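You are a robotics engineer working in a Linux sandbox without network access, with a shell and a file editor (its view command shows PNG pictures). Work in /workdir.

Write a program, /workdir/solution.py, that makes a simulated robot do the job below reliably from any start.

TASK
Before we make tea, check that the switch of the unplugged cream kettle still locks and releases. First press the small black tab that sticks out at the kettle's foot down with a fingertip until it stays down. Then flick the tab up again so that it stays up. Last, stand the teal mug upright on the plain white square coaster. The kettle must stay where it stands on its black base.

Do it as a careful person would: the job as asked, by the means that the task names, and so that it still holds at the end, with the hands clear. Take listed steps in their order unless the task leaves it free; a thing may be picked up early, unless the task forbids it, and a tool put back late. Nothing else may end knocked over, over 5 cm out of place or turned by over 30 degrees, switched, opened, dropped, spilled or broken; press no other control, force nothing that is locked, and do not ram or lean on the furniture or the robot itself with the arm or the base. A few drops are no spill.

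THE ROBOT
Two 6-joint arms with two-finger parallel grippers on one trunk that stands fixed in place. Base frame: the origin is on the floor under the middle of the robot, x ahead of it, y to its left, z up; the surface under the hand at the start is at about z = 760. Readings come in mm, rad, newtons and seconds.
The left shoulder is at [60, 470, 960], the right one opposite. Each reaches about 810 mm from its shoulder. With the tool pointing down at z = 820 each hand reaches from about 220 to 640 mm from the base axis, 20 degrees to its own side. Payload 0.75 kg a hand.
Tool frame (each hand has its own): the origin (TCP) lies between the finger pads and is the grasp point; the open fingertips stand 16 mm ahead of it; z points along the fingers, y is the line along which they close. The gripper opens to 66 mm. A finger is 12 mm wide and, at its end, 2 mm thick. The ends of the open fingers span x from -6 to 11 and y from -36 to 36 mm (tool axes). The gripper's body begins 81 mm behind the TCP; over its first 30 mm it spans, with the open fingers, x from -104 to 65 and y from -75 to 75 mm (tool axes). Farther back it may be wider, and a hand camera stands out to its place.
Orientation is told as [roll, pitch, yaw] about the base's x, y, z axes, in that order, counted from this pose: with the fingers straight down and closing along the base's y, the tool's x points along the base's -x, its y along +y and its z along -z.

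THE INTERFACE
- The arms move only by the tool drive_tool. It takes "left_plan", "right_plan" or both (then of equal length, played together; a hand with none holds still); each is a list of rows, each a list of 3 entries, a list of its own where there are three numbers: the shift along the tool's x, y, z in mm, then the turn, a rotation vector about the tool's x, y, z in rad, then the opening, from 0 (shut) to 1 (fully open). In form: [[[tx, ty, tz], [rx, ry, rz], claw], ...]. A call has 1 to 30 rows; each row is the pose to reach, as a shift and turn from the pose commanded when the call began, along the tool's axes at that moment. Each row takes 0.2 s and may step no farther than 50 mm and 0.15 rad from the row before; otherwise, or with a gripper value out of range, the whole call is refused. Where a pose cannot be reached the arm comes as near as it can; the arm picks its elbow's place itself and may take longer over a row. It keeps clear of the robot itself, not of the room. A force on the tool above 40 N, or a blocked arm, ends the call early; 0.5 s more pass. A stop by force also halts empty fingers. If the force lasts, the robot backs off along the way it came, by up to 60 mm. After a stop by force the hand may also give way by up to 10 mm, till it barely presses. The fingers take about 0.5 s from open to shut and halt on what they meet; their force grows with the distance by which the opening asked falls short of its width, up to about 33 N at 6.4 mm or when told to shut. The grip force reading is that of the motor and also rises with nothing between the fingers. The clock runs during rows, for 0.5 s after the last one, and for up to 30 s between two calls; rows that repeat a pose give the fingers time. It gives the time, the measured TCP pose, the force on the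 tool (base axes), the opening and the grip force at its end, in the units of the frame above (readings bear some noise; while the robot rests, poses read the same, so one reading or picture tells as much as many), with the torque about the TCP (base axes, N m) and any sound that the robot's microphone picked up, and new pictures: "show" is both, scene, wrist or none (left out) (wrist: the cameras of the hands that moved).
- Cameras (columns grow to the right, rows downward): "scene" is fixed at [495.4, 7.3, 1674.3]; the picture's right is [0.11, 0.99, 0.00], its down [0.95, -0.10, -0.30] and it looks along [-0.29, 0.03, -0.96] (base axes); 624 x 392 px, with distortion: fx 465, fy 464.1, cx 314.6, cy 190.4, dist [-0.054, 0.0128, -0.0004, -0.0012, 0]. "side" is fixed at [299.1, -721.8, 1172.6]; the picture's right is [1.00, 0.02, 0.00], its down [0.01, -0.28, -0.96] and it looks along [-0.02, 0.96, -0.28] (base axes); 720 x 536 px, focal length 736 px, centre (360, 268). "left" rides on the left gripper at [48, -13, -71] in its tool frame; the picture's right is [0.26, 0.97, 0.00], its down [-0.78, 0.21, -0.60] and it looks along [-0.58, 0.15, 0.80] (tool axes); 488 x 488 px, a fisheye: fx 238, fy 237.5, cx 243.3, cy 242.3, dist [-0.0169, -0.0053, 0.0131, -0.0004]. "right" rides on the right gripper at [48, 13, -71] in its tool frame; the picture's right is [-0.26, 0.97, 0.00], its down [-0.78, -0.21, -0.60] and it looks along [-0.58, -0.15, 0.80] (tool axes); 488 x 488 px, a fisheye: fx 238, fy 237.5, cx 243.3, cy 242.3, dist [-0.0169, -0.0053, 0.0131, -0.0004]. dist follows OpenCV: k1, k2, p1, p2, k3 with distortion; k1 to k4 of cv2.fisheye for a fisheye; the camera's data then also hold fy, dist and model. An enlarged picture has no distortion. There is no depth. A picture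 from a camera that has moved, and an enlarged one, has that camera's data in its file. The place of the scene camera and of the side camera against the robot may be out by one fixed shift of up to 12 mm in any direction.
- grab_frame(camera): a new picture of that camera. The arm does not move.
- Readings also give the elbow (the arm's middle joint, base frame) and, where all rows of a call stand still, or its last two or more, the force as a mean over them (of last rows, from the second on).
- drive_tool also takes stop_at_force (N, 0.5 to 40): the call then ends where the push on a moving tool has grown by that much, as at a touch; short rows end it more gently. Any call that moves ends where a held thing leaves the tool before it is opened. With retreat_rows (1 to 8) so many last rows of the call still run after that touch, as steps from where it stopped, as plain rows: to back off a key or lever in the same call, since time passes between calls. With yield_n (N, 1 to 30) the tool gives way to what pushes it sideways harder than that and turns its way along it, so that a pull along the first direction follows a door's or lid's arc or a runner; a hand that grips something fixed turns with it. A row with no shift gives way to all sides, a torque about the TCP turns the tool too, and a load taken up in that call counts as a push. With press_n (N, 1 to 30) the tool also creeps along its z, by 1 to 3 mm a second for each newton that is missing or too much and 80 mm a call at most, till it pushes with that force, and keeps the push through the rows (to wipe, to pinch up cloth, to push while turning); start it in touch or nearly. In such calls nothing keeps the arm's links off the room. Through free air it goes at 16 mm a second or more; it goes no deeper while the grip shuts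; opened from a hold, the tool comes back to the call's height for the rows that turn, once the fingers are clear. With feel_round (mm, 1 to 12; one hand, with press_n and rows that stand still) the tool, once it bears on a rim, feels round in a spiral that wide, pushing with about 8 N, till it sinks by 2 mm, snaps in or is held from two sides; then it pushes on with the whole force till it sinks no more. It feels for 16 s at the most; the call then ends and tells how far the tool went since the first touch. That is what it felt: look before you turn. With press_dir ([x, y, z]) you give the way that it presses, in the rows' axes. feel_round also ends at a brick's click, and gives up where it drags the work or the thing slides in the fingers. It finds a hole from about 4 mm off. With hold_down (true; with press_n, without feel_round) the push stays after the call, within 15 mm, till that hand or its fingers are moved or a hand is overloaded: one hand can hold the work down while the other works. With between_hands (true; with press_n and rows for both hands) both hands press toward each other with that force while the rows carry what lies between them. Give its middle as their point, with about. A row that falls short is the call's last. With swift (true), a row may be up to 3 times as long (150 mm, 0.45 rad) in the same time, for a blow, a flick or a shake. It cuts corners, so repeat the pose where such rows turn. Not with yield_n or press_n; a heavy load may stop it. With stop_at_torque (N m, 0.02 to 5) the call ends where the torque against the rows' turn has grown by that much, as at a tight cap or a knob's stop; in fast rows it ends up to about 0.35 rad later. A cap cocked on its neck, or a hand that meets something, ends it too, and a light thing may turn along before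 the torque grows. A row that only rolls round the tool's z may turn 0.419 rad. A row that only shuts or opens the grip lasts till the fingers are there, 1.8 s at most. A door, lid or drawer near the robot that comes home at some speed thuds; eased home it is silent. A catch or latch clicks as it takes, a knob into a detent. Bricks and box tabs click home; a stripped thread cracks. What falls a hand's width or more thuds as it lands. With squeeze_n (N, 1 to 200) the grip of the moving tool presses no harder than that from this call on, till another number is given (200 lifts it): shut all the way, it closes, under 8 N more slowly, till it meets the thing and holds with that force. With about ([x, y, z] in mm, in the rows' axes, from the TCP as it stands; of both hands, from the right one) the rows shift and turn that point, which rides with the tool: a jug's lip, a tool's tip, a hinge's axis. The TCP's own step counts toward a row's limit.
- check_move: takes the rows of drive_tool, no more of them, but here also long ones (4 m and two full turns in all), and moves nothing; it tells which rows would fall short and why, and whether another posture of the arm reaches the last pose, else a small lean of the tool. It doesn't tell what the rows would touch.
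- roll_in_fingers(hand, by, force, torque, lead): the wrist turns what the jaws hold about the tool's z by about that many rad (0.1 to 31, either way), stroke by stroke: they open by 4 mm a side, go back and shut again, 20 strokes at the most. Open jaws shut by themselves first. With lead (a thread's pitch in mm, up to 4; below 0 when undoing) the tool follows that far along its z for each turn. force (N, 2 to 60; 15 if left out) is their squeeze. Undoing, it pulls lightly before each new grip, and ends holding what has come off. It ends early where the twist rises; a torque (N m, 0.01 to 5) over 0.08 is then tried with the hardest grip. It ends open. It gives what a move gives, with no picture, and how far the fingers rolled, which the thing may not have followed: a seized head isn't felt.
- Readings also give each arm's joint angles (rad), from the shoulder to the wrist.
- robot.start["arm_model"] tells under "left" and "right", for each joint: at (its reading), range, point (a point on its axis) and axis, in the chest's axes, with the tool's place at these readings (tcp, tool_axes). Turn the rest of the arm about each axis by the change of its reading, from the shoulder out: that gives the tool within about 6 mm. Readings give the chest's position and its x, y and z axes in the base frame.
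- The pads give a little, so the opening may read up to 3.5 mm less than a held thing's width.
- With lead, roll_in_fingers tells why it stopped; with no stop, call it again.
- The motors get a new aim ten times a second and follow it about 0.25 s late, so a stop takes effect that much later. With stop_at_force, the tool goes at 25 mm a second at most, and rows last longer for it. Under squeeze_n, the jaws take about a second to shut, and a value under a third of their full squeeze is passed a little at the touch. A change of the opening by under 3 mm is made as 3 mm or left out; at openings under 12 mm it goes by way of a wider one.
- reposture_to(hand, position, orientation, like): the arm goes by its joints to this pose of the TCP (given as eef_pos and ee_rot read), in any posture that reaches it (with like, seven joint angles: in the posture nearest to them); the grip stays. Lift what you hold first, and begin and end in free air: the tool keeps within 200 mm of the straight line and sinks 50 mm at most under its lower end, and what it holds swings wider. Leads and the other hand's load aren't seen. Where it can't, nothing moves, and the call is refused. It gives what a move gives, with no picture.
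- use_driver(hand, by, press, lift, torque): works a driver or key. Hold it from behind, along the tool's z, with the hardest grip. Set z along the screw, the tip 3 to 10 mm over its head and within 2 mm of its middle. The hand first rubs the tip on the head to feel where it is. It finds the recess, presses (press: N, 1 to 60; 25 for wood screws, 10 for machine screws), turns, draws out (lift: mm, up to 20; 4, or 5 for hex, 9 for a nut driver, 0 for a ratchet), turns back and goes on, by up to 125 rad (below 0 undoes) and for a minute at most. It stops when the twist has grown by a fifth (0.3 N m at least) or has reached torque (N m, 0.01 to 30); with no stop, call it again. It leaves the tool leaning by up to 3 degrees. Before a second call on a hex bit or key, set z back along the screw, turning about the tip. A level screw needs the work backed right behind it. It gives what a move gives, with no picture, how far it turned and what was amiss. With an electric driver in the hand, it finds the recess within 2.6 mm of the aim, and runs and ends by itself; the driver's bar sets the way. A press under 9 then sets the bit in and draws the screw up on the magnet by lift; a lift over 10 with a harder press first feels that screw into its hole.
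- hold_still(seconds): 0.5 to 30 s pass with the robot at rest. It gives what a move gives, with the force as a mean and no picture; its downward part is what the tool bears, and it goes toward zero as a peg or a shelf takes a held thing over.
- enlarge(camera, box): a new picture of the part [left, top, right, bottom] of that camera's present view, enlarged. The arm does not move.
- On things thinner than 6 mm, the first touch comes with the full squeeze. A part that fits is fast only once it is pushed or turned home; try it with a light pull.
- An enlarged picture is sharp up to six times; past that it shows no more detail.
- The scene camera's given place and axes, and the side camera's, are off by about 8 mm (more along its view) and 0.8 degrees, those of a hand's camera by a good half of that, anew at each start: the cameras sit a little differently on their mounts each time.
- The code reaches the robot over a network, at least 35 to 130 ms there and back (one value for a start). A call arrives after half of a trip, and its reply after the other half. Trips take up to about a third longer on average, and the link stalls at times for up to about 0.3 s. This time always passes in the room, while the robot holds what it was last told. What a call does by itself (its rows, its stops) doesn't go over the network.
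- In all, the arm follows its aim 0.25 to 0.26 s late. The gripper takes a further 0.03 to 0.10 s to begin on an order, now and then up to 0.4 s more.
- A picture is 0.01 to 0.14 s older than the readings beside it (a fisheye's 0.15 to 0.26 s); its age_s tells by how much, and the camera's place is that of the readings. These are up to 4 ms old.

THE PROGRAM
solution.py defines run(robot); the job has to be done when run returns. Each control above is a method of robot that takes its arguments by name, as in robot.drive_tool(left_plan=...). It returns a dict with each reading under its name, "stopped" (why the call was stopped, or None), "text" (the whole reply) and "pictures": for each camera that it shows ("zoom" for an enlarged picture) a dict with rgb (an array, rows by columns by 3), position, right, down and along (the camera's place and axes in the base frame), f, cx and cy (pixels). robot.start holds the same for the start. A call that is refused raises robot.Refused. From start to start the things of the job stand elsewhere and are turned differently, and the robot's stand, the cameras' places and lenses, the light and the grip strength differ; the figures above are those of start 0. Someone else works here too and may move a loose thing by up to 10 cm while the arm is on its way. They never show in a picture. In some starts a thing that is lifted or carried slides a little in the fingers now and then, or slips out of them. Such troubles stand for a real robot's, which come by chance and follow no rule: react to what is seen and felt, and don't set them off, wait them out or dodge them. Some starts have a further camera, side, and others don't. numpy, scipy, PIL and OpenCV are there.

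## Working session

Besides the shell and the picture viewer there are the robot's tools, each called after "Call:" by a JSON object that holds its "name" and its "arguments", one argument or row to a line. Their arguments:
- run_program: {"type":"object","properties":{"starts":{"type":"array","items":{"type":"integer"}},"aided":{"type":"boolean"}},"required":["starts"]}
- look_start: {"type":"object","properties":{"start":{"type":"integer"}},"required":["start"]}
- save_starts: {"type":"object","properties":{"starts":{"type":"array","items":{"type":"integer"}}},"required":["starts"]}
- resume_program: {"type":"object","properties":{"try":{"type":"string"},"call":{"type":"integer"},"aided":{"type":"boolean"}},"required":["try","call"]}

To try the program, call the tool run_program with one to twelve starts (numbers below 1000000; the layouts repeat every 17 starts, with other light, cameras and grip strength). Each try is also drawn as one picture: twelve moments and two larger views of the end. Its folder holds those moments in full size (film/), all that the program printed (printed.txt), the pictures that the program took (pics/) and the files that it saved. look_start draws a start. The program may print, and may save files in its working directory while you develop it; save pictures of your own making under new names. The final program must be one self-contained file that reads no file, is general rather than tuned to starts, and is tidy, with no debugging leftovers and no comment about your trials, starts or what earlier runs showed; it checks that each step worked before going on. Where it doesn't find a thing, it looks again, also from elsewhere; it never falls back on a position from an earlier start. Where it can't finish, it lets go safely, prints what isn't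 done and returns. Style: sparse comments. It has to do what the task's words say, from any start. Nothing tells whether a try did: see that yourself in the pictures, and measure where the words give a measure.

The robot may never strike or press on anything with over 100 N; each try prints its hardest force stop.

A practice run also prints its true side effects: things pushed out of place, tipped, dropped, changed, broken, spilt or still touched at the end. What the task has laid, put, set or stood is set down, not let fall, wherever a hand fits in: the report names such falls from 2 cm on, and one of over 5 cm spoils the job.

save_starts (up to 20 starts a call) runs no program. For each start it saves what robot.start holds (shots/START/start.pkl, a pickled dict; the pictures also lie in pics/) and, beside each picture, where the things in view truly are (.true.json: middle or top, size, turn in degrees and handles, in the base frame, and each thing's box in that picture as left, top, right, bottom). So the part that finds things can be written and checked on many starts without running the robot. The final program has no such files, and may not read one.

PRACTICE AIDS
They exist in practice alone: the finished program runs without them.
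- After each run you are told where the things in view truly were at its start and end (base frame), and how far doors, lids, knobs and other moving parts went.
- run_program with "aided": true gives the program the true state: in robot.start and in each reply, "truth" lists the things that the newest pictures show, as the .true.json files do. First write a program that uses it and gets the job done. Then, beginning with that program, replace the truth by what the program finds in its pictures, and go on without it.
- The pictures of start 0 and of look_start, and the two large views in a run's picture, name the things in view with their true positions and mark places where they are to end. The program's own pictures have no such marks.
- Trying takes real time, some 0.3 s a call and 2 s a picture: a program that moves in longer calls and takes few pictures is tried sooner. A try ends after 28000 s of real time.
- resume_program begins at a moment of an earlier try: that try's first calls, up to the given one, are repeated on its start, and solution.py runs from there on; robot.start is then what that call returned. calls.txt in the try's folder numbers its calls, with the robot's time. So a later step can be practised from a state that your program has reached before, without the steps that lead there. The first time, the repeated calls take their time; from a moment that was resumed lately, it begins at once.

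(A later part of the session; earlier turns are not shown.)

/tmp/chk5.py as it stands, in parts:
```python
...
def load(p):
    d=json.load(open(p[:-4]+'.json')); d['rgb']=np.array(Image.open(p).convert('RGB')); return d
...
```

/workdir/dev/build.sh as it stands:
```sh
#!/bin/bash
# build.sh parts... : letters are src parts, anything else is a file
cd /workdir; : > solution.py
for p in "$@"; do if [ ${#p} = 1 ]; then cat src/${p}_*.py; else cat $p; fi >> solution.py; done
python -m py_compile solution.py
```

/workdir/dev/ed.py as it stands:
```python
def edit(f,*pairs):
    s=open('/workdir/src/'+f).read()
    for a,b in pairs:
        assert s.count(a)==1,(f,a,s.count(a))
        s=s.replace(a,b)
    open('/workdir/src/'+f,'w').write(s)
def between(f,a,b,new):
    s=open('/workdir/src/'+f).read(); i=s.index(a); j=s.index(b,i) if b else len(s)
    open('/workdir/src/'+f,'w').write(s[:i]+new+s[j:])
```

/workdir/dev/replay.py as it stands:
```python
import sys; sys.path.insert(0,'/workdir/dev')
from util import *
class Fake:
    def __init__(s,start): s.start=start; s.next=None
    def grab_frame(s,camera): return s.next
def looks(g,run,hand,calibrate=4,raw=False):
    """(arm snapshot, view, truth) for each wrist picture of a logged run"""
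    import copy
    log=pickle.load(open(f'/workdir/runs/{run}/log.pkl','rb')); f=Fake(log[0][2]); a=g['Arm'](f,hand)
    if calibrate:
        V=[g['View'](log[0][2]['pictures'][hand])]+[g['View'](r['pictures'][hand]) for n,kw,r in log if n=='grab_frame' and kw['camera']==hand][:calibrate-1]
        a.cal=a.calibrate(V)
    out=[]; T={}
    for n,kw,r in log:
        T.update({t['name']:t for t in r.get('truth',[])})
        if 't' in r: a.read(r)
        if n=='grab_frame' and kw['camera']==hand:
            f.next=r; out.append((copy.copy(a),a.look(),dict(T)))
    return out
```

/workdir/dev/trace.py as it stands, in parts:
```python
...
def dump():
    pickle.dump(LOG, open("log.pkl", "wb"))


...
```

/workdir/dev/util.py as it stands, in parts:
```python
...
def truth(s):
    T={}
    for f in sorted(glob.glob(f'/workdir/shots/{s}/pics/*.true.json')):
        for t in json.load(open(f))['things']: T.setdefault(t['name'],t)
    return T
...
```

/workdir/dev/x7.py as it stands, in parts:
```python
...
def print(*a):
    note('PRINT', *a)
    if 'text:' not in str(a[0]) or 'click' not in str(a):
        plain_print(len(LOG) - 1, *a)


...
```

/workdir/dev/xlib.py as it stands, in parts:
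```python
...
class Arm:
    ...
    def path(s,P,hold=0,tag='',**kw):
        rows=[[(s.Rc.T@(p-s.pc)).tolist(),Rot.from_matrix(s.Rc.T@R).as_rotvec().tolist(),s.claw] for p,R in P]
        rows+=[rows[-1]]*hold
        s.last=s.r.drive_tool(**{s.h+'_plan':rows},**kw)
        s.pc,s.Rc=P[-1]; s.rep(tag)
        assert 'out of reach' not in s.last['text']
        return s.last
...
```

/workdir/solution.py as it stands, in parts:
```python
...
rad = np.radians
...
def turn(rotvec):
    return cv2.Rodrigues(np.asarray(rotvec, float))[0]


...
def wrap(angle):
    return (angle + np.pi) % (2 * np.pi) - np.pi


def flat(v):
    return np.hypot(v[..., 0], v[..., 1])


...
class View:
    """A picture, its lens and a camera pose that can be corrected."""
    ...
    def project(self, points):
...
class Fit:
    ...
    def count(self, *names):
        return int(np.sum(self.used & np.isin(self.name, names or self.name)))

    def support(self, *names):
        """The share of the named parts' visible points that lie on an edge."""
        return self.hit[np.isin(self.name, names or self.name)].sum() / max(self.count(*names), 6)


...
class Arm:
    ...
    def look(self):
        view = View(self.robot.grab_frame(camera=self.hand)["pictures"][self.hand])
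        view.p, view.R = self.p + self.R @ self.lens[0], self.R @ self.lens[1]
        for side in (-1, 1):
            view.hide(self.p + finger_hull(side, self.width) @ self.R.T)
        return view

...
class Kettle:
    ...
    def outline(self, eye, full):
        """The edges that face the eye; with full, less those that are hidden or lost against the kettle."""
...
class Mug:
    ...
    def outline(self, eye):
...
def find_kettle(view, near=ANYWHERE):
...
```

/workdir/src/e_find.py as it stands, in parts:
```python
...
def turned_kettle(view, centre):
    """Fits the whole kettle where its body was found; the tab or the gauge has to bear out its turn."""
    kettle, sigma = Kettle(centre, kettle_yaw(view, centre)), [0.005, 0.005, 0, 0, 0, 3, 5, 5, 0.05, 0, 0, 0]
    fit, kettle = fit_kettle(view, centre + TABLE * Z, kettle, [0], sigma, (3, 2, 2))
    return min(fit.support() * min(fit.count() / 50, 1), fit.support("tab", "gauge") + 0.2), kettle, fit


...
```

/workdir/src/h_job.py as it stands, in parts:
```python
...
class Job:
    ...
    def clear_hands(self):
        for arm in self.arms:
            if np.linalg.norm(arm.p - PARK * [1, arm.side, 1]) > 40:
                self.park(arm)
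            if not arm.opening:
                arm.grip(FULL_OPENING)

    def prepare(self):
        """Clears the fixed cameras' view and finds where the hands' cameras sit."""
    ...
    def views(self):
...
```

View /tmp/kpark.png

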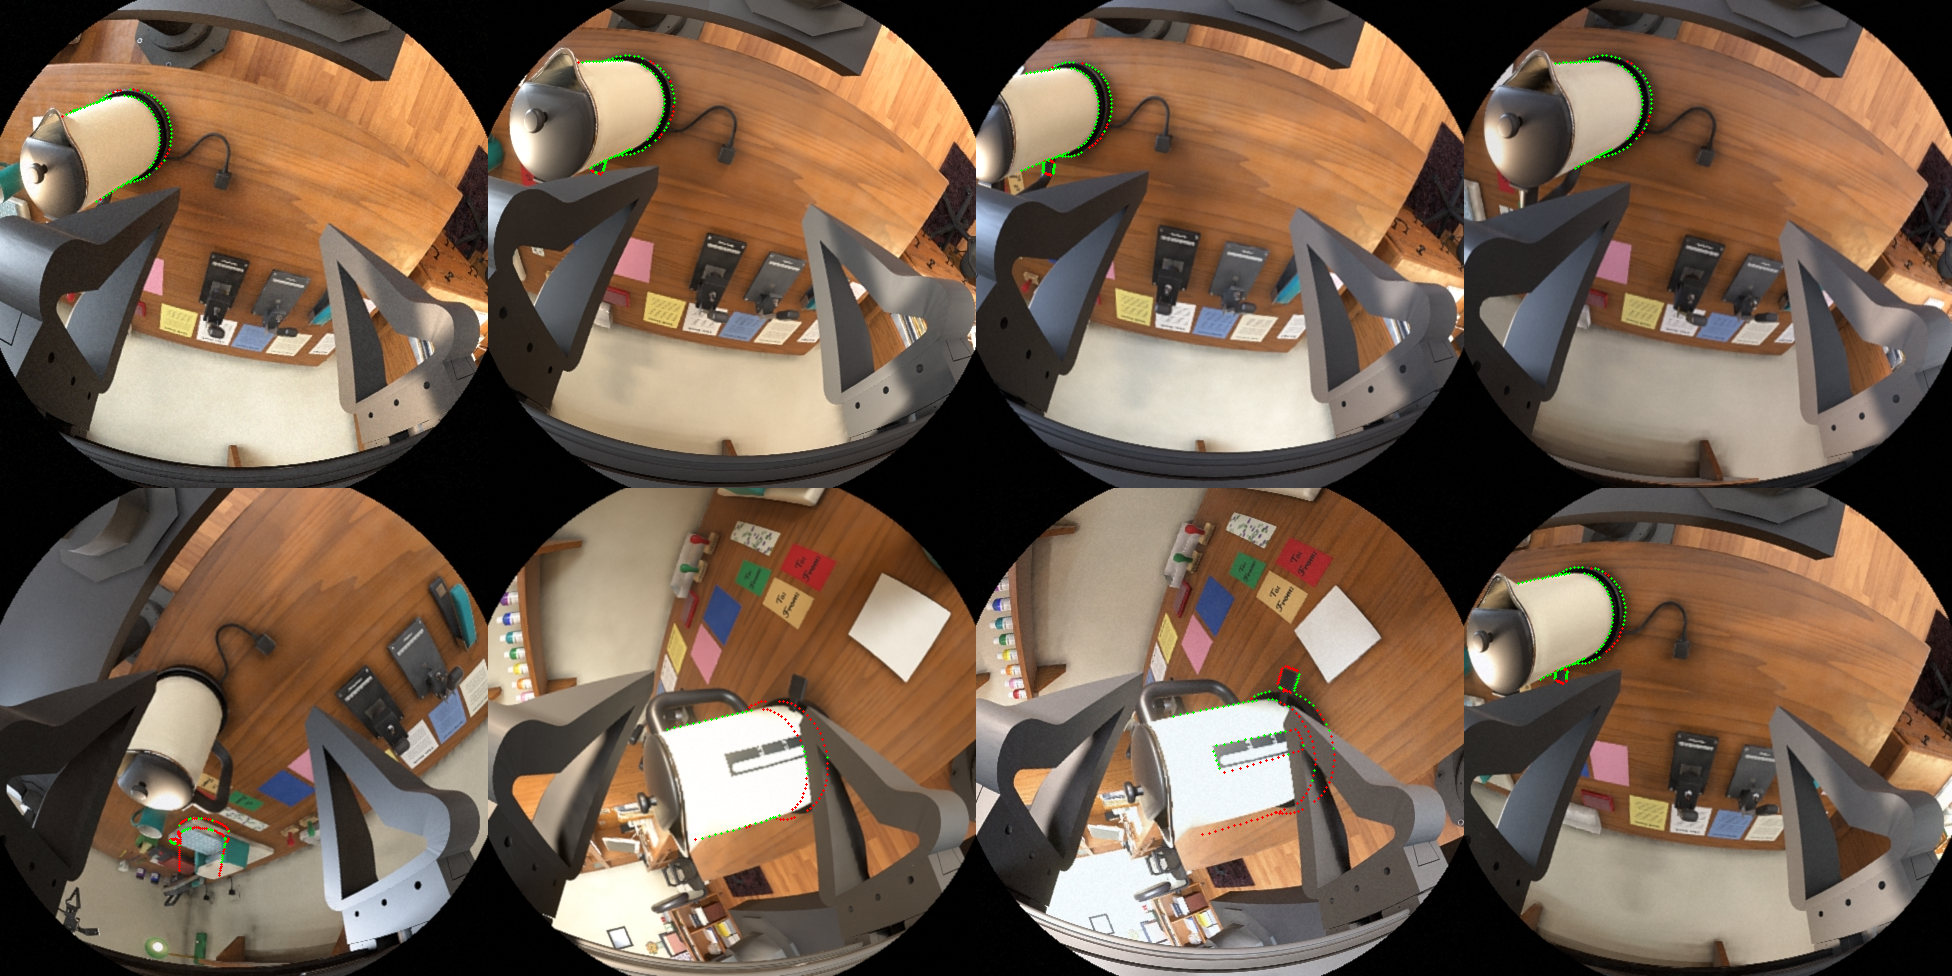

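```bash
cd /workdir && cat > dev/x9.py <<'E'


def run(robot):
    import pickle
    job = Job(robot)
    job.prepare()
    job.clear_hands()
    kept = []
    for view in job.views():
        if view.model == "fisheye":
            kept.append({k: (v.astype(np.float16) if k in ("rgb", "planes") else v) for k, v in vars(view).items()})
    pickle.dump(kept, open("views.pkl", "wb"))
    print("kept", len(kept))
E
dev/build.sh a b c d e f g h dev/x9.py; echo ok
```

```text
ok
```

Call:
{"name": "run_program", "arguments": {
  "starts": [400,402,405,406,410],
  "aided": true
}}

```text
start 400: the program ran to its end; ended at 31 s after 25 calls; force stops 0; side effects: none; picture: runs/023_start400/film.png
truly, at the start (base frame, mm): kettle switch middle [397.0, 119.0, 798.0], turned to 0.0 degrees (shut 0.0, open 14.0); mug middle [448.0, -189.0, 807.0], turned -143.0 degrees; blank coaster middle [404.0, 12.0, 762.0], turned 98.0 degrees; kettle lid middle [353.0, 220.0, 975.0], turned to -0.0 degrees (shut 0.0, open 82.0); kettle middle [381.0, 217.0, 874.0], turned -5.0 degrees; kettle base middle [350.0, 220.0, 771.0], turned -5.0 degrees; kettle cord middle [344.0, 373.0, 769.0]; kettle plug middle [390.0, 420.0, 774.0], turned -90.0 degrees; gift tag middle [530.0, -20.0, 761.0], turned -88.0 degrees; gift tag middle [530.0, 50.0, 761.0], turned -86.0 degrees
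truly, at the end (base frame, mm): kettle switch middle [397.0, 119.0, 798.0], turned to 0.0 degrees (shut 0.0, open 14.0); mug middle [448.0, -189.0, 807.0], turned -143.0 degrees; blank coaster middle [404.0, 12.0, 762.0], turned 98.0 degrees; kettle lid middle [353.0, 220.0, 975.0], turned to -0.0 degrees (shut 0.0, open 82.0); kettle plug middle [390.0, 420.0, 774.0], turned -90.0 degrees; kettle cord middle [344.0, 373.0, 769.0]; kettle middle [381.0, 217.0, 874.0], turned -5.0 degrees; seal press lever middle [637.0, 480.0, 912.0], turned to -0.0 degrees (shut 0.0, open 38.0); tape dispenser middle [520.0, -430.0, 796.0], turned -90.0 degrees; kettle base middle [350.0, 220.0, 771.0], turned -5.0 degrees; foil press power switch middle [605.0, -463.0, 796.0], slid to 0.0 (shut 0.0, open 12.0); hole punch lever middle [637.0, 630.0, 883.0], turned to -0.0 degrees (shut 0.0, open 32.0)
truly, parts that move: kettle switch turns from 0 (shut) to 14 (open) degrees: 0 at the start, 0 to 0 on the way, 0 at the end; kettle lid turns from 0 (shut) to 82 (open) degrees: -0 at the start, -0 to -0 on the way, -0 at the end; seal press lever turns from 0 (shut) to 38 (open) degrees: -0 at the start, -0 to -0 on the way, -0 at the end; hole punch lever turns from 0 (shut) to 32 (open) degrees: -0 at the start, -0 to -0 on the way, -0 at the end; foil press power switch slides from 0 (shut) to 12 (open) mm: 0 at the start, 0 to 0 on the way, 0 at the end; seal press ram slides from 0 (shut) to 16 (open) mm: -0 at the start, -0 to -0 on the way, -0 at the end
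kept 6

start 402: the program ran to its end; ended at 32 s after 25 calls; force stops 0; side effects: none; picture: runs/023_start402/film.png
truly, at the start (base frame, mm): kettle switch middle [447.0, 119.0, 798.0], turned to 0.0 degrees (shut 0.0, open 14.0); mug middle [403.0, -165.0, 807.0], turned -91.0 degrees; blank coaster middle [409.0, -23.0, 762.0], turned -85.0 degrees; kettle lid middle [404.0, 220.0, 975.0], turned to -0.0 degrees (shut 0.0, open 82.0); kettle middle [431.0, 217.0, 874.0], turned -5.0 degrees; kettle base middle [400.0, 220.0, 771.0], turned -5.0 degrees; kettle cord middle [395.0, 373.0, 769.0]; gift tag middle [580.0, 50.0, 761.0], turned -86.0 degrees; gift tag middle [580.0, -20.0, 761.0], turned -88.0 degrees
truly, at the end (base frame, mm): kettle switch middle [447.0, 119.0, 798.0], turned to 0.0 degrees (shut 0.0, open 14.0); mug middle [403.0, -165.0, 807.0], turned -91.0 degrees; blank coaster middle [409.0, -23.0, 762.0], turned -85.0 degrees; kettle lid middle [404.0, 220.0, 975.0], turned to -0.0 degrees (shut 0.0, open 82.0); kettle plug middle [440.0, 420.0, 774.0], turned -90.0 degrees; kettle cord middle [395.0, 373.0, 769.0]; kettle middle [431.0, 217.0, 874.0], turned -5.0 degrees; seal press lever middle [687.0, 480.0, 912.0], turned to -0.0 degrees (shut 0.0, open 38.0); tape dispenser middle [570.0, -430.0, 796.0], turned -90.0 degrees; kettle base middle [400.0, 220.0, 771.0], turned -5.0 degrees; foil press power switch middle [655.0, -463.0, 796.0], slid to 0.0 (shut 0.0, open 12.0)
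truly, parts that move: kettle switch turns from 0 (shut) to 14 (open) degrees: 0 at the start, 0 to 0 on the way, 0 at the end; kettle lid turns from 0 (shut) to 82 (open) degrees: -0 at the start, -0 to -0 on the way, -0 at the end; seal press lever turns from 0 (shut) to 38 (open) degrees: -0 at the start, -0 to -0 on the way, -0 at the end; foil press power switch slides from 0 (shut) to 12 (open) mm: 0 at the start, 0 to 0 on the way, 0 at the end
kept 6

start 405: the program ran to its end; ended at 32 s after 25 calls; force stops 0; side effects: none; picture: runs/023_start405/film.png
truly, at the start (base frame, mm): kettle switch middle [397.0, 69.0, 798.0], turned to 0.0 degrees (shut 0.0, open 14.0); mug middle [441.0, -170.0, 807.0], turned -50.0 degrees; blank coaster middle [270.0, -26.0, 762.0], turned 140.0 degrees; kettle lid middle [354.0, 170.0, 975.0], turned to -0.0 degrees (shut 0.0, open 82.0); kettle middle [381.0, 167.0, 874.0], turned -5.0 degrees; kettle base middle [350.0, 170.0, 771.0], turned -5.0 degrees; gift tag middle [530.0, -70.0, 761.0], turned -88.0 degrees; gift tag middle [530.0, 0.0, 761.0], turned -86.0 degrees; embosser plate middle [655.0, -270.0, 796.0], slid to 0.0 (shut 0.0, open 185.0); kettle cord middle [345.0, 323.0, 769.0]; tape dispenser middle [520.0, -480.0, 796.0], turned -90.0 degrees; kettle plug middle [390.0, 370.0, 774.0], turned -90.0 degrees; gift tag middle [645.0, 0.0, 761.0], turned -85.0 degrees; embosser roller middle [750.0, -270.0, 821.0], turned to 0.0 degrees (shut 0.0, open 360.0)
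truly, at the end (base frame, mm): kettle switch middle [397.0, 69.0, 798.0], turned to 0.0 degrees (shut 0.0, open 14.0); mug middle [441.0, -170.0, 807.0], turned -50.0 degrees; blank coaster middle [270.0, -26.0, 762.0], turned 140.0 degrees; kettle lid middle [354.0, 170.0, 975.0], turned to -0.0 degrees (shut 0.0, open 82.0); kettle plug middle [390.0, 370.0, 774.0], turned -90.0 degrees; kettle cord middle [345.0, 323.0, 769.0]; seal press lever middle [637.0, 430.0, 912.0], turned to -0.0 degrees (shut 0.0, open 38.0); tape dispenser middle [520.0, -480.0, 796.0], turned -90.0 degrees; kettle middle [381.0, 167.0, 874.0], turned -5.0 degrees; hole punch lever middle [638.0, 580.0, 883.0], turned to -0.0 degrees (shut 0.0, open 32.0); foil press power switch middle [605.0, -513.0, 796.0], slid to 0.0 (shut 0.0, open 12.0); kettle base middle [350.0, 170.0, 771.0], turned -5.0 degrees
truly, parts that move: kettle switch turns from 0 (shut) to 14 (open) degrees: 0 at the start, 0 to 0 on the way, 0 at the end; kettle lid turns from 0 (shut) to 82 (open) degrees: -0 at the start, -0 to -0 on the way, -0 at the end; embosser plate slides from 0 (shut) to 185 (open) mm: 0 at the start, 0 to 0 on the way, 0 at the end; embosser roller turns from 0 (shut) to 360 (open) degrees: 0 at the start, 0 to 0 on the way, 0 at the end; seal press lever turns from 0 (shut) to 38 (open) degrees: -0 at the start, -0 to -0 on the way, -0 at the end; hole punch lever turns from 0 (shut) to 32 (open) degrees: -0 at the start, -0 to -0 on the way, -0 at the end; foil press power switch slides from 0 (shut) to 12 (open) mm: 0 at the start, 0 to 0 on the way, 0 at the end
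kept 6

start 406: the program ran to its end; ended at 34 s after 25 calls; force stops 0; side effects: none; picture: runs/023_start406/film.png
truly, at the start (base frame, mm): kettle switch middle [397.0, 169.0, 798.0], turned to 0.0 degrees (shut 0.0, open 14.0); mug middle [477.0, -94.0, 807.0], turned 162.0 degrees; blank coaster middle [270.0, -14.0, 762.0], turned 151.0 degrees; kettle lid middle [354.0, 270.0, 975.0], turned to -0.0 degrees (shut 0.0, open 82.0); kettle middle [381.0, 267.0, 874.0], turned -5.0 degrees; gift tag middle [530.0, 30.0, 761.0], turned -88.0 degrees; gift tag middle [530.0, 100.0, 761.0], turned -86.0 degrees; kettle base middle [350.0, 270.0, 771.0], turned -5.0 degrees; embosser plate middle [655.0, -170.0, 796.0], slid to 0.0 (shut 0.0, open 185.0); kettle cord middle [345.0, 423.0, 769.0]; tape dispenser middle [520.0, -380.0, 796.0], turned -90.0 degrees; gift tag middle [645.0, 100.0, 761.0], turned -85.0 degrees
truly, at the end (base frame, mm): kettle switch middle [397.0, 169.0, 798.0], turned to 0.0 degrees (shut 0.0, open 14.0); mug middle [477.0, -94.0, 807.0], turned 162.0 degrees; blank coaster middle [270.0, -14.0, 762.0], turned 151.0 degrees; kettle lid middle [354.0, 270.0, 975.0], turned to -0.0 degrees (shut 0.0, open 82.0); kettle middle [381.0, 267.0, 874.0], turned -5.0 degrees; kettle plug middle [390.0, 470.0, 774.0], turned -90.0 degrees; kettle cord middle [345.0, 423.0, 769.0]; seal press lever middle [637.0, 530.0, 912.0], turned to -0.0 degrees (shut 0.0, open 38.0); kettle base middle [350.0, 270.0, 771.0], turned -5.0 degrees; tape dispenser middle [520.0, -380.0, 796.0], turned -90.0 degrees; foil press power switch middle [605.0, -413.0, 796.0], slid to 0.0 (shut 0.0, open 12.0); hole punch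 lever middle [638.0, 680.0, 883.0], turned to -0.0 degrees (shut 0.0, open 32.0)
truly, parts that move: kettle switch turns from 0 (shut) to 14 (open) degrees: 0 at the start, 0 to 0 on the way, 0 at the end; kettle lid turns from 0 (shut) to 82 (open) degrees: -0 at the start, -0 to -0 on the way, -0 at the end; embosser plate slides from 0 (shut) to 185 (open) mm: 0 at the start, 0 to 0 on the way, 0 at the end; seal press lever turns from 0 (shut) to 38 (open) degrees: -0 at the start, -0 to -0 on the way, -0 at the end; hole punch lever turns from 0 (shut) to 32 (open) degrees: -0 at the start, -0 to -0 on the way, -0 at the end; foil press power switch slides from 0 (shut) to 12 (open) mm: 0 at the start, 0 to 0 on the way, 0 at the end
kept 6

start 410: the program ran to its end; ended at 33 s after 25 calls; force stops 0; side effects: none; picture: runs/023_start410/film.png
truly, at the start (base frame, mm): kettle switch middle [447.0, 169.0, 798.0], turned to 0.0 degrees (shut 0.0, open 14.0); mug middle [504.0, -96.0, 807.0], turned -17.0 degrees; blank coaster middle [338.0, -41.0, 762.0], turned -10.0 degrees; kettle lid middle [403.0, 270.0, 975.0], turned to -0.0 degrees (shut 0.0, open 82.0); kettle middle [431.0, 267.0, 874.0], turned -5.0 degrees; kettle base middle [400.0, 270.0, 771.0], turned -5.0 degrees; kettle cord middle [394.0, 423.0, 769.0]; kettle plug middle [440.0, 470.0, 774.0], turned -90.0 degrees; gift tag middle [580.0, 100.0, 761.0], turned -86.0 degrees; gift tag middle [580.0, 30.0, 761.0], turned -88.0 degrees; seal press lever middle [687.0, 530.0, 912.0], turned to -0.0 degrees (shut 0.0, open 38.0); embosser plate middle [705.0, -170.0, 796.0], slid to 0.0 (shut 0.0, open 185.0); gift tag middle [695.0, 100.0, 761.0], turned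 -85.0 degrees; tape dispenser middle [570.0, -380.0, 796.0], turned -90.0 degrees
truly, at the end (base frame, mm): kettle switch middle [447.0, 169.0, 798.0], turned to 0.0 degrees (shut 0.0, open 14.0); mug middle [504.0, -96.0, 807.0], turned -17.0 degrees; blank coaster middle [338.0, -41.0, 762.0], turned -10.0 degrees; kettle lid middle [403.0, 270.0, 975.0], turned to -0.0 degrees (shut 0.0, open 82.0); kettle middle [431.0, 267.0, 874.0], turned -5.0 degrees; kettle cord middle [394.0, 423.0, 769.0]; kettle plug middle [440.0, 470.0, 774.0], turned -90.0 degrees; kettle base middle [400.0, 270.0, 771.0], turned -5.0 degrees; tape dispenser middle [570.0, -380.0, 796.0], turned -90.0 degrees; seal press lever middle [687.0, 530.0, 912.0], turned to -0.0 degrees (shut 0.0, open 38.0); foil press power switch middle [655.0, -413.0, 796.0], slid to 0.0 (shut 0.0, open 12.0)
truly, parts that move: kettle switch turns from 0 (shut) to 14 (open) degrees: 0 at the start, 0 to 0 on the way, 0 at the end; kettle lid turns from 0 (shut) to 82 (open) degrees: -0 at the start, -0 to -0 on the way, -0 at the end; seal press lever turns from 0 (shut) to 38 (open) degrees: -0 at the start, -0 to -0 on the way, -0 at the end; embosser plate slides from 0 (shut) to 185 (open) mm: 0 at the start, 0 to 0 on the way, 0 at the end; foil press power switch slides from 0 (shut) to 12 (open) mm: 0 at the start, 0 to 0 on the way, 0 at the end
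kept 6
```

```bash
cd /workdir && dev/build.sh a b c d e f g h && cat > dev/tlook.py <<'E'
import sys, glob, pickle, numpy as np, importlib.util
sys.path.insert(0,'/workdir'); sys.path.insert(0,'/workdir/dev')
from PIL import Image
import solution as new
from solution import *
from replay import truth
sp=importlib.util.spec_from_file_location('old','/workdir/keep/v3_final.py'); old=importlib.util.module_from_spec(sp); sp.loader.exec_module(old)
rows=[]
for run in sorted(glob.glob('runs/023*')):
    K=np.array(truth(int(run.split('start')[1])%17)['kettle base']['centre'])*[1,1,0]; row=[]
    for i,d in enumerate(pickle.load(open(run+'/views.pkl','rb'))):
        out='%s %d'%(run[-3:],i)
        for m in (old,new) if len(sys.argv)>1 else (new,):
            v=m.View.__new__(m.View); v.__dict__.update({k:(np.float32(x) if k in ('rgb','planes') else x) for k,x in d.items()})
            q,k,fit=m.find_kettle(v)
            out+=' | %.2f'%q+('' if k is None else ' d%3.0f y%4.0f'%(flat(k.centre-K),np.degrees(wrap(k.yaw-rad(-65)))))
        if k is not None: out+=' g%d:%.2f t%d:%.2f'%(fit.count('gauge'),fit.support('gauge'),fit.count('tab'),fit.support('tab'))
        print(out,flush=True)
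        img=np.uint8(np.clip(v.rgb,0,255))
        if k is not None:
            for u,used,h in zip(fit.view.project(fit.outline.points),fit.used,fit.hit):
                if used: cv2.circle(img,tuple(np.int32(u+0.5)),1,(0,255,0) if h>0.5 else (255,0,0),-1)
        row.append(cv2.resize(img,(320,320),interpolation=cv2.INTER_AREA))
    rows.append(np.hstack(row))
Image.fromarray(np.vstack([rows[0],rows[2],rows[4]])).save('/tmp/look.png')
E
python dev/tlook.py both
```

```text
400 0 | 0.00 | 0.42 d429 y  52 g0:0.00 t40:0.72
400 1 | 0.00 | 0.00
400 2 | 0.00 | 0.42 d505 y   4 g0:0.00 t39:0.63
400 3 | 0.91 d 24 y   2 | 0.35 d512 y -60 g0:0.00 t40:0.43
400 4 | 0.80 d 13 y  29 | 0.20 d 13 y  29 g0:0.00 t0:0.00
400 5 | 0.81 d 14 y   5 | 0.20 d 14 y   5 g0:0.00 t0:0.00
402 0 | 0.00 | 0.00
402 1 | 0.49 d482 y-134 | 0.34 d466 y-145 g0:0.00 t27:0.31
402 2 | 0.48 d462 y-151 | 0.20 d462 y-151 g0:0.00 t0:0.00
402 3 | 0.88 d 35 y  -1 | 0.20 d 35 y  -1 g0:0.00 t0:0.00
402 4 | 0.81 d 32 y  -4 | 0.68 d 32 y  -4 g0:0.00 t13:0.48
402 5 | 0.88 d 31 y   5 | 0.20 d 31 y   5 g0:0.00 t0:0.00
405 0 | 0.00 | 0.00
405 1 | 0.00 | 0.00
405 2 | 0.00 | 0.36 d484 y 109 g0:0.00 t3:0.50
405 3 | 0.00 | 0.40 d485 y 120 g0:0.00 t36:0.47
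405 4 | 0.81 d  6 y  -4 | 0.20 d  6 y  -4 g0:0.00 t0:0.00
405 5 | 0.84 d  7 y  -1 | 0.20 d  7 y -16 g0:0.00 t0:0.00
406 0 | 0.00 | 0.35 d557 y-171 g0:0.00 t40:0.42
406 1 | 0.00 | 0.26 d519 y-176 g0:0.00 t40:0.23
406 2 | 0.00 | 0.33 d550 y-101 g17:0.19 t16:0.53
406 3 | 0.00 | 0.29 d538 y 128 g0:0.00 t27:0.22
406 4 | 0.96 d 18 y  -5 | 0.74 d 18 y 118 g0:0.00 t13:0.54
406 5 | 0.86 d 18 y  -4 | 0.90 d 18 y  -4 g0:0.00 t40:0.88
410 0 | 0.00 | 0.38 d287 y  67 g0:0.00 t38:0.61
410 1 | 0.40 d524 y  50 | 0.20 d524 y  50 g0:0.00 t0:0.00
410 2 | 0.56 d542 y-148 | 0.20 d542 y-148 g0:0.00 t0:0.00
410 3 | 0.00 | 0.34 d391 y -60 g0:0.00 t40:0.45
410 4 | 0.00 | 0.72 d 26 y  -2 g0:0.00 t30:0.80
410 5 | 0.78 d 27 y  -1 | 0.78 d 27 y  -1 g0:0.00 t40:0.70
```

View /tmp/look.png

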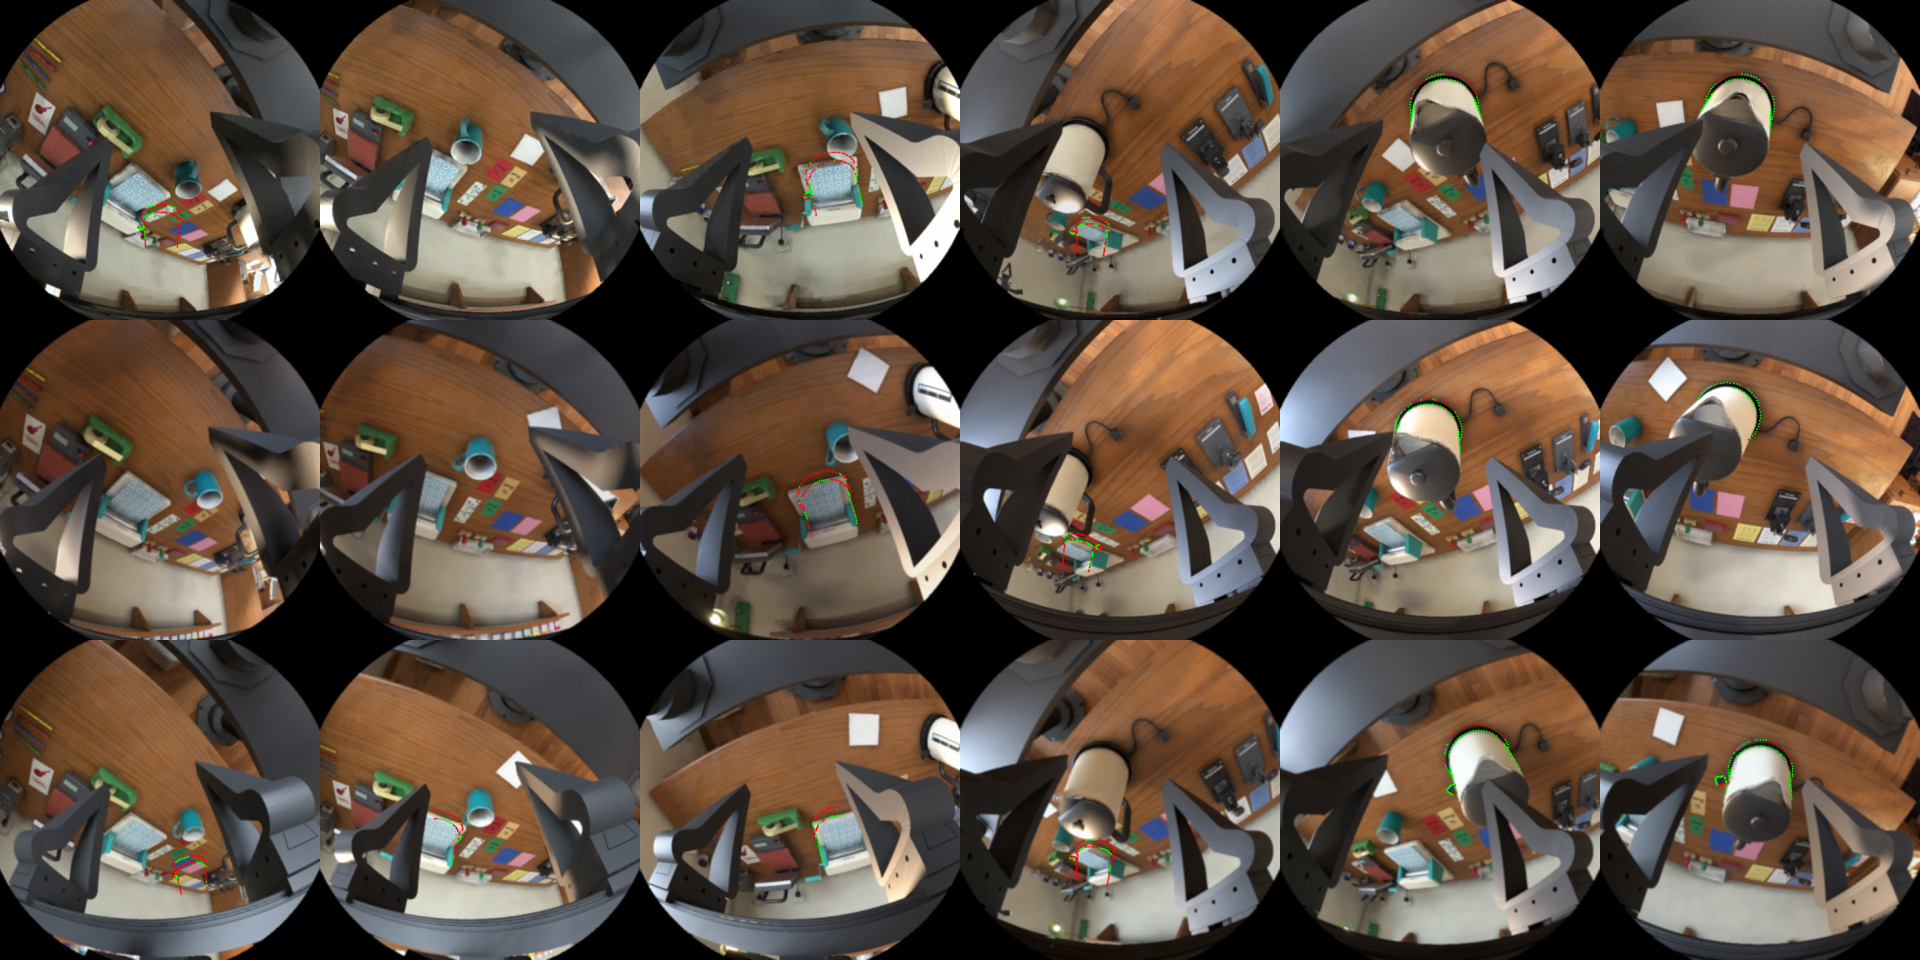

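```bash
cd /workdir && python - <<'E'
import sys; sys.path.insert(0,'dev')
from ed import *
edit('e_find.py',
 ('''    """Fits the whole kettle where its body was found; the tab or the gauge has to bear out its turn."""
''','''    """Fits the whole kettle where its body was found; a fit without the tab or the gauge counts for less."""
'''),
 ('''    return min(fit.support() * min(fit.count() / 50, 1), fit.support("tab", "gauge") + 0.2), kettle, fit
''','''    return fit.support() * min(fit.count() / 50, 1) - 0.15 * (fit.support("tab", "gauge") < 0.5), kettle, fit
'''))
E
dev/build.sh a b c d e f g h; awk 'length>118' solution.py; python dev/tlook.py | awk '$4>0.45'
python dev/tsurvey.py 0 > /tmp/s0.txt 2>&1 & python dev/tsurvey.py 1 > /tmp/s1.txt 2>&1; wait; cat /tmp/s0.txt /tmp/s1.txt
```

```text
400 3 | 0.76 d 24 y   2 g0:0.00 t0:0.00
400 4 | 0.65 d 13 y  29 g0:0.00 t0:0.00
400 5 | 0.68 d 14 y   5 g0:0.00 t0:0.00
402 3 | 0.73 d 35 y  -1 g0:0.00 t0:0.00
402 4 | 0.66 d 32 y  -4 g0:0.00 t13:0.48
402 5 | 0.73 d 31 y   5 g0:0.00 t0:0.00
405 4 | 0.68 d  6 y  -4 g0:0.00 t0:0.00
405 5 | 0.79 d  7 y -16 g0:0.00 t0:0.00
406 4 | 0.85 d 18 y 118 g0:0.00 t13:0.54
406 5 | 0.90 d 18 y  -4 g0:0.00 t40:0.88
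410 3 | 0.64 d 29 y  -4 g0:0.00 t0:0.00
410 4 | 0.72 d 26 y  -2 g0:0.00 t30:0.80
410 5 | 0.78 d 27 y  -1 g0:0.00 t40:0.70
015_start153 [ 0.81 29.98  0.49  0.85 31.75  1.   32.41]
017_start210 [ 0.85  9.31  0.26  0.6  10.57  1.    8.72]
017_start212 [0.79 4.35 0.19 0.61 2.92 1.   4.13]
018_start210 [ 0.85  9.34  0.24  0.6  10.58  1.    8.72]
58 min [0.69 0.56 0.   0.6  2.17 0.97 0.98] max [ 0.97 29.98  1.68  1.   31.75  1.   32.41]
011_start25 [ 0.64 11.73  0.46  0.79  5.89  1.   10.09]
013_start118 [ 0.91 25.49  0.28  0.94 33.66  1.   28.79]
020_start308 [ 0.84 25.65  0.12  0.59 27.84  1.   26.64]
020_start312 [0.67 5.5  0.01 0.88 1.93 1.   5.87]
020_start321 [ 0.84 13.79  0.63  0.61  9.85  1.   12.75]
58 min [0.64 1.59 0.01 0.59 1.39 0.92 1.82] max [ 0.92 27.11  1.37  1.   33.66  1.   28.79]
```

```bash
cd /workdir && python - <<'E'
import sys; sys.path.insert(0,'dev')
from ed import *
edit('e_find.py',
 ('''    return fit.support() * min(fit.count() / 50, 1) - 0.15 * (fit.support("tab", "gauge") < 0.5), kettle, fit
''','''    marks = fit.hit[np.isin(fit.name, ("tab", "gauge"))].sum()
    return fit.support() * min(fit.count() / 50, 1) - 0.15 * (marks < 15), kettle, fit
'''))
E
dev/build.sh a b c d e f g h; awk 'length>118' solution.py; python dev/tlook.py | awk '$4>0.45'
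python dev/tsurvey.py 0 > /tmp/s0.txt 2>&1 & python dev/tsurvey.py 1 > /tmp/s1.txt 2>&1; wait; tail -qn1 /tmp/s0.txt /tmp/s1.txt; grep -nE 'open\(|pickle|truth' solution.py; sed -n '744,772p;1250,1285p' solution.py
```

```text
400 3 | 0.76 d 24 y   2 g0:0.00 t0:0.00
400 4 | 0.65 d 13 y  29 g0:0.00 t0:0.00
400 5 | 0.68 d 14 y   5 g0:0.00 t0:0.00
402 3 | 0.73 d 35 y  -1 g0:0.00 t0:0.00
402 4 | 0.66 d 32 y  -4 g0:0.00 t13:0.48
402 5 | 0.73 d 31 y   5 g0:0.00 t0:0.00
405 4 | 0.68 d  6 y  -4 g0:0.00 t0:0.00
405 5 | 0.79 d  7 y -16 g0:0.00 t0:0.00
406 4 | 0.70 d 18 y 118 g0:0.00 t13:0.54
406 5 | 0.90 d 18 y  -4 g0:0.00 t40:0.88
410 3 | 0.64 d 29 y  -4 g0:0.00 t0:0.00
410 4 | 0.72 d 26 y  -2 g0:0.00 t30:0.80
410 5 | 0.78 d 27 y  -1 g0:0.00 t40:0.70
58 min [0.69 0.56 0.   0.6  2.17 0.97 0.98] max [ 0.97 29.98  1.68  1.   31.75  1.   32.41]
58 min [0.64 1.59 0.01 0.59 1.39 0.92 1.82] max [ 0.92 27.11  1.37  1.   33.66  1.   28.79]
def turned_kettle(view, centre):
    """Fits the whole kettle where its body was found; a fit without the tab or the gauge counts for less."""
    kettle, sigma = Kettle(centre, kettle_yaw(view, centre)), [0.005, 0.005, 0, 0, 0, 3, 5, 5, 0.05, 0, 0, 0]
    fit, kettle = fit_kettle(view, centre + TABLE * Z, kettle, [0], sigma, (3, 2, 2))
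    marks = fit.hit[np.isin(fit.name, ("tab", "gauge"))].sum()
    return fit.support() * min(fit.count() / 50, 1) - 0.15 * (marks < 15), kettle, fit


def find_kettle(view, near=ANYWHERE):
    plain, white, _ = colour_maps(view, TABLE + 12)
    score = (around(plain, 0, 86) - 0.8 * around(plain, 93, 104)) * around(colour_maps(view, TABLE + 212)[0], 0, 58)
    found = []
    for place in peaks(score * np.clip(around(white, 0, 110) * 20, 0, 1), near, 18):
        def model(x, full):
            moved = view.moved(x[:3], x[3:6], place + TABLE * Z)
            outline = Kettle(place + [x[6], x[7], 0], 0).outline(moved.p, full)
            outline.used &= np.isin(outline.name, ("base", "foot", "body"))
            return moved, outline

        starts = [np.r_[np.zeros(6), start] for start in ((0, 0), (10, 0), (-10, 0), (0, 10), (0, -10))]
        fit = best_fit(model, starts, lean_sigma(view) + [15, 15], wide_reaches(view, place))
        found.append((fit.support() * min(fit.count() / 50, 1), place + [fit.x[6], fit.x[7], 0], fit))
        if found[-1][0] > 0.8:
            break
    found.sort(key=lambda each: -each[0])
    found = [turned_kettle(fit.view, centre) for quality, centre, fit in found[:3] if quality > 0.3]
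    return max(found, key=lambda each: each[0], default=(0, None, None))



    def work_switch(self):
        self.survey()
        arm, R = switch_stance(self.arms, self.kettle)
        switch = Switch(arm, self.kettle, R)
        if self.mug.clearance(switch.room_needed()) < 18:
            return self.set_mug_aside(switch.room_needed())
        poses = viewpoints(arm, self.kettle, R)
        p, facing = poses[self.visits % len(poses)]
        self.kettle, self.visits = None, self.visits + 1
        arm.go(*overhead(arm.p, p), R=facing, speed=200)
        try:
            quality, mug, _ = find_mug(self.fixed_view("scene"))
            if quality > 0.5 and mug.clearance(switch.room_needed()) < 10:
                raise Trouble("the mug is in the way of the tab")
            expected = switch.kettle
            switch.see(first=True)
            self.kettle = switch.kettle
            if abs(wrap(self.kettle.yaw - expected.yaw)) > 0.3 or flat(self.kettle.centre - expected.centre) > 50:
                raise Trouble("the kettle does not stand as it was first seen")
            switch.move(ABOVE_TAB, speed=120)
            if PRESS in self.to_do:
                if not any(switch.press() for _ in range(3)):
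                    raise Trouble("the tab does not stay down")
                self.to_do.remove(PRESS)
            if not any(switch.flick(depth) for depth in (10, 13, 15)):
                raise Trouble("the tab does not stay up")
            self.to_do.remove(FLICK)
        finally:
            switch.withdraw()
            arm.go(p + arm.shift, R=arm.spin @ facing)

    def place_mug(self):
        self.survey()
        self.move_mug()
        self.to_do.remove(PLACE)
```

```bash
cd /workdir && cat src/[a-h]_*.py | cmp - solution.py && echo "clean build" && awk 'length>118' solution.py; grep -nE 'open\(|pickle|truth' solution.py; python -m py_compile solution.py && wc -l solution.py && cp solution.py keep/v4.py; ls runs | tail -3
```

```text
clean build
1301 solution.py
023_start405
023_start406
023_start410
```

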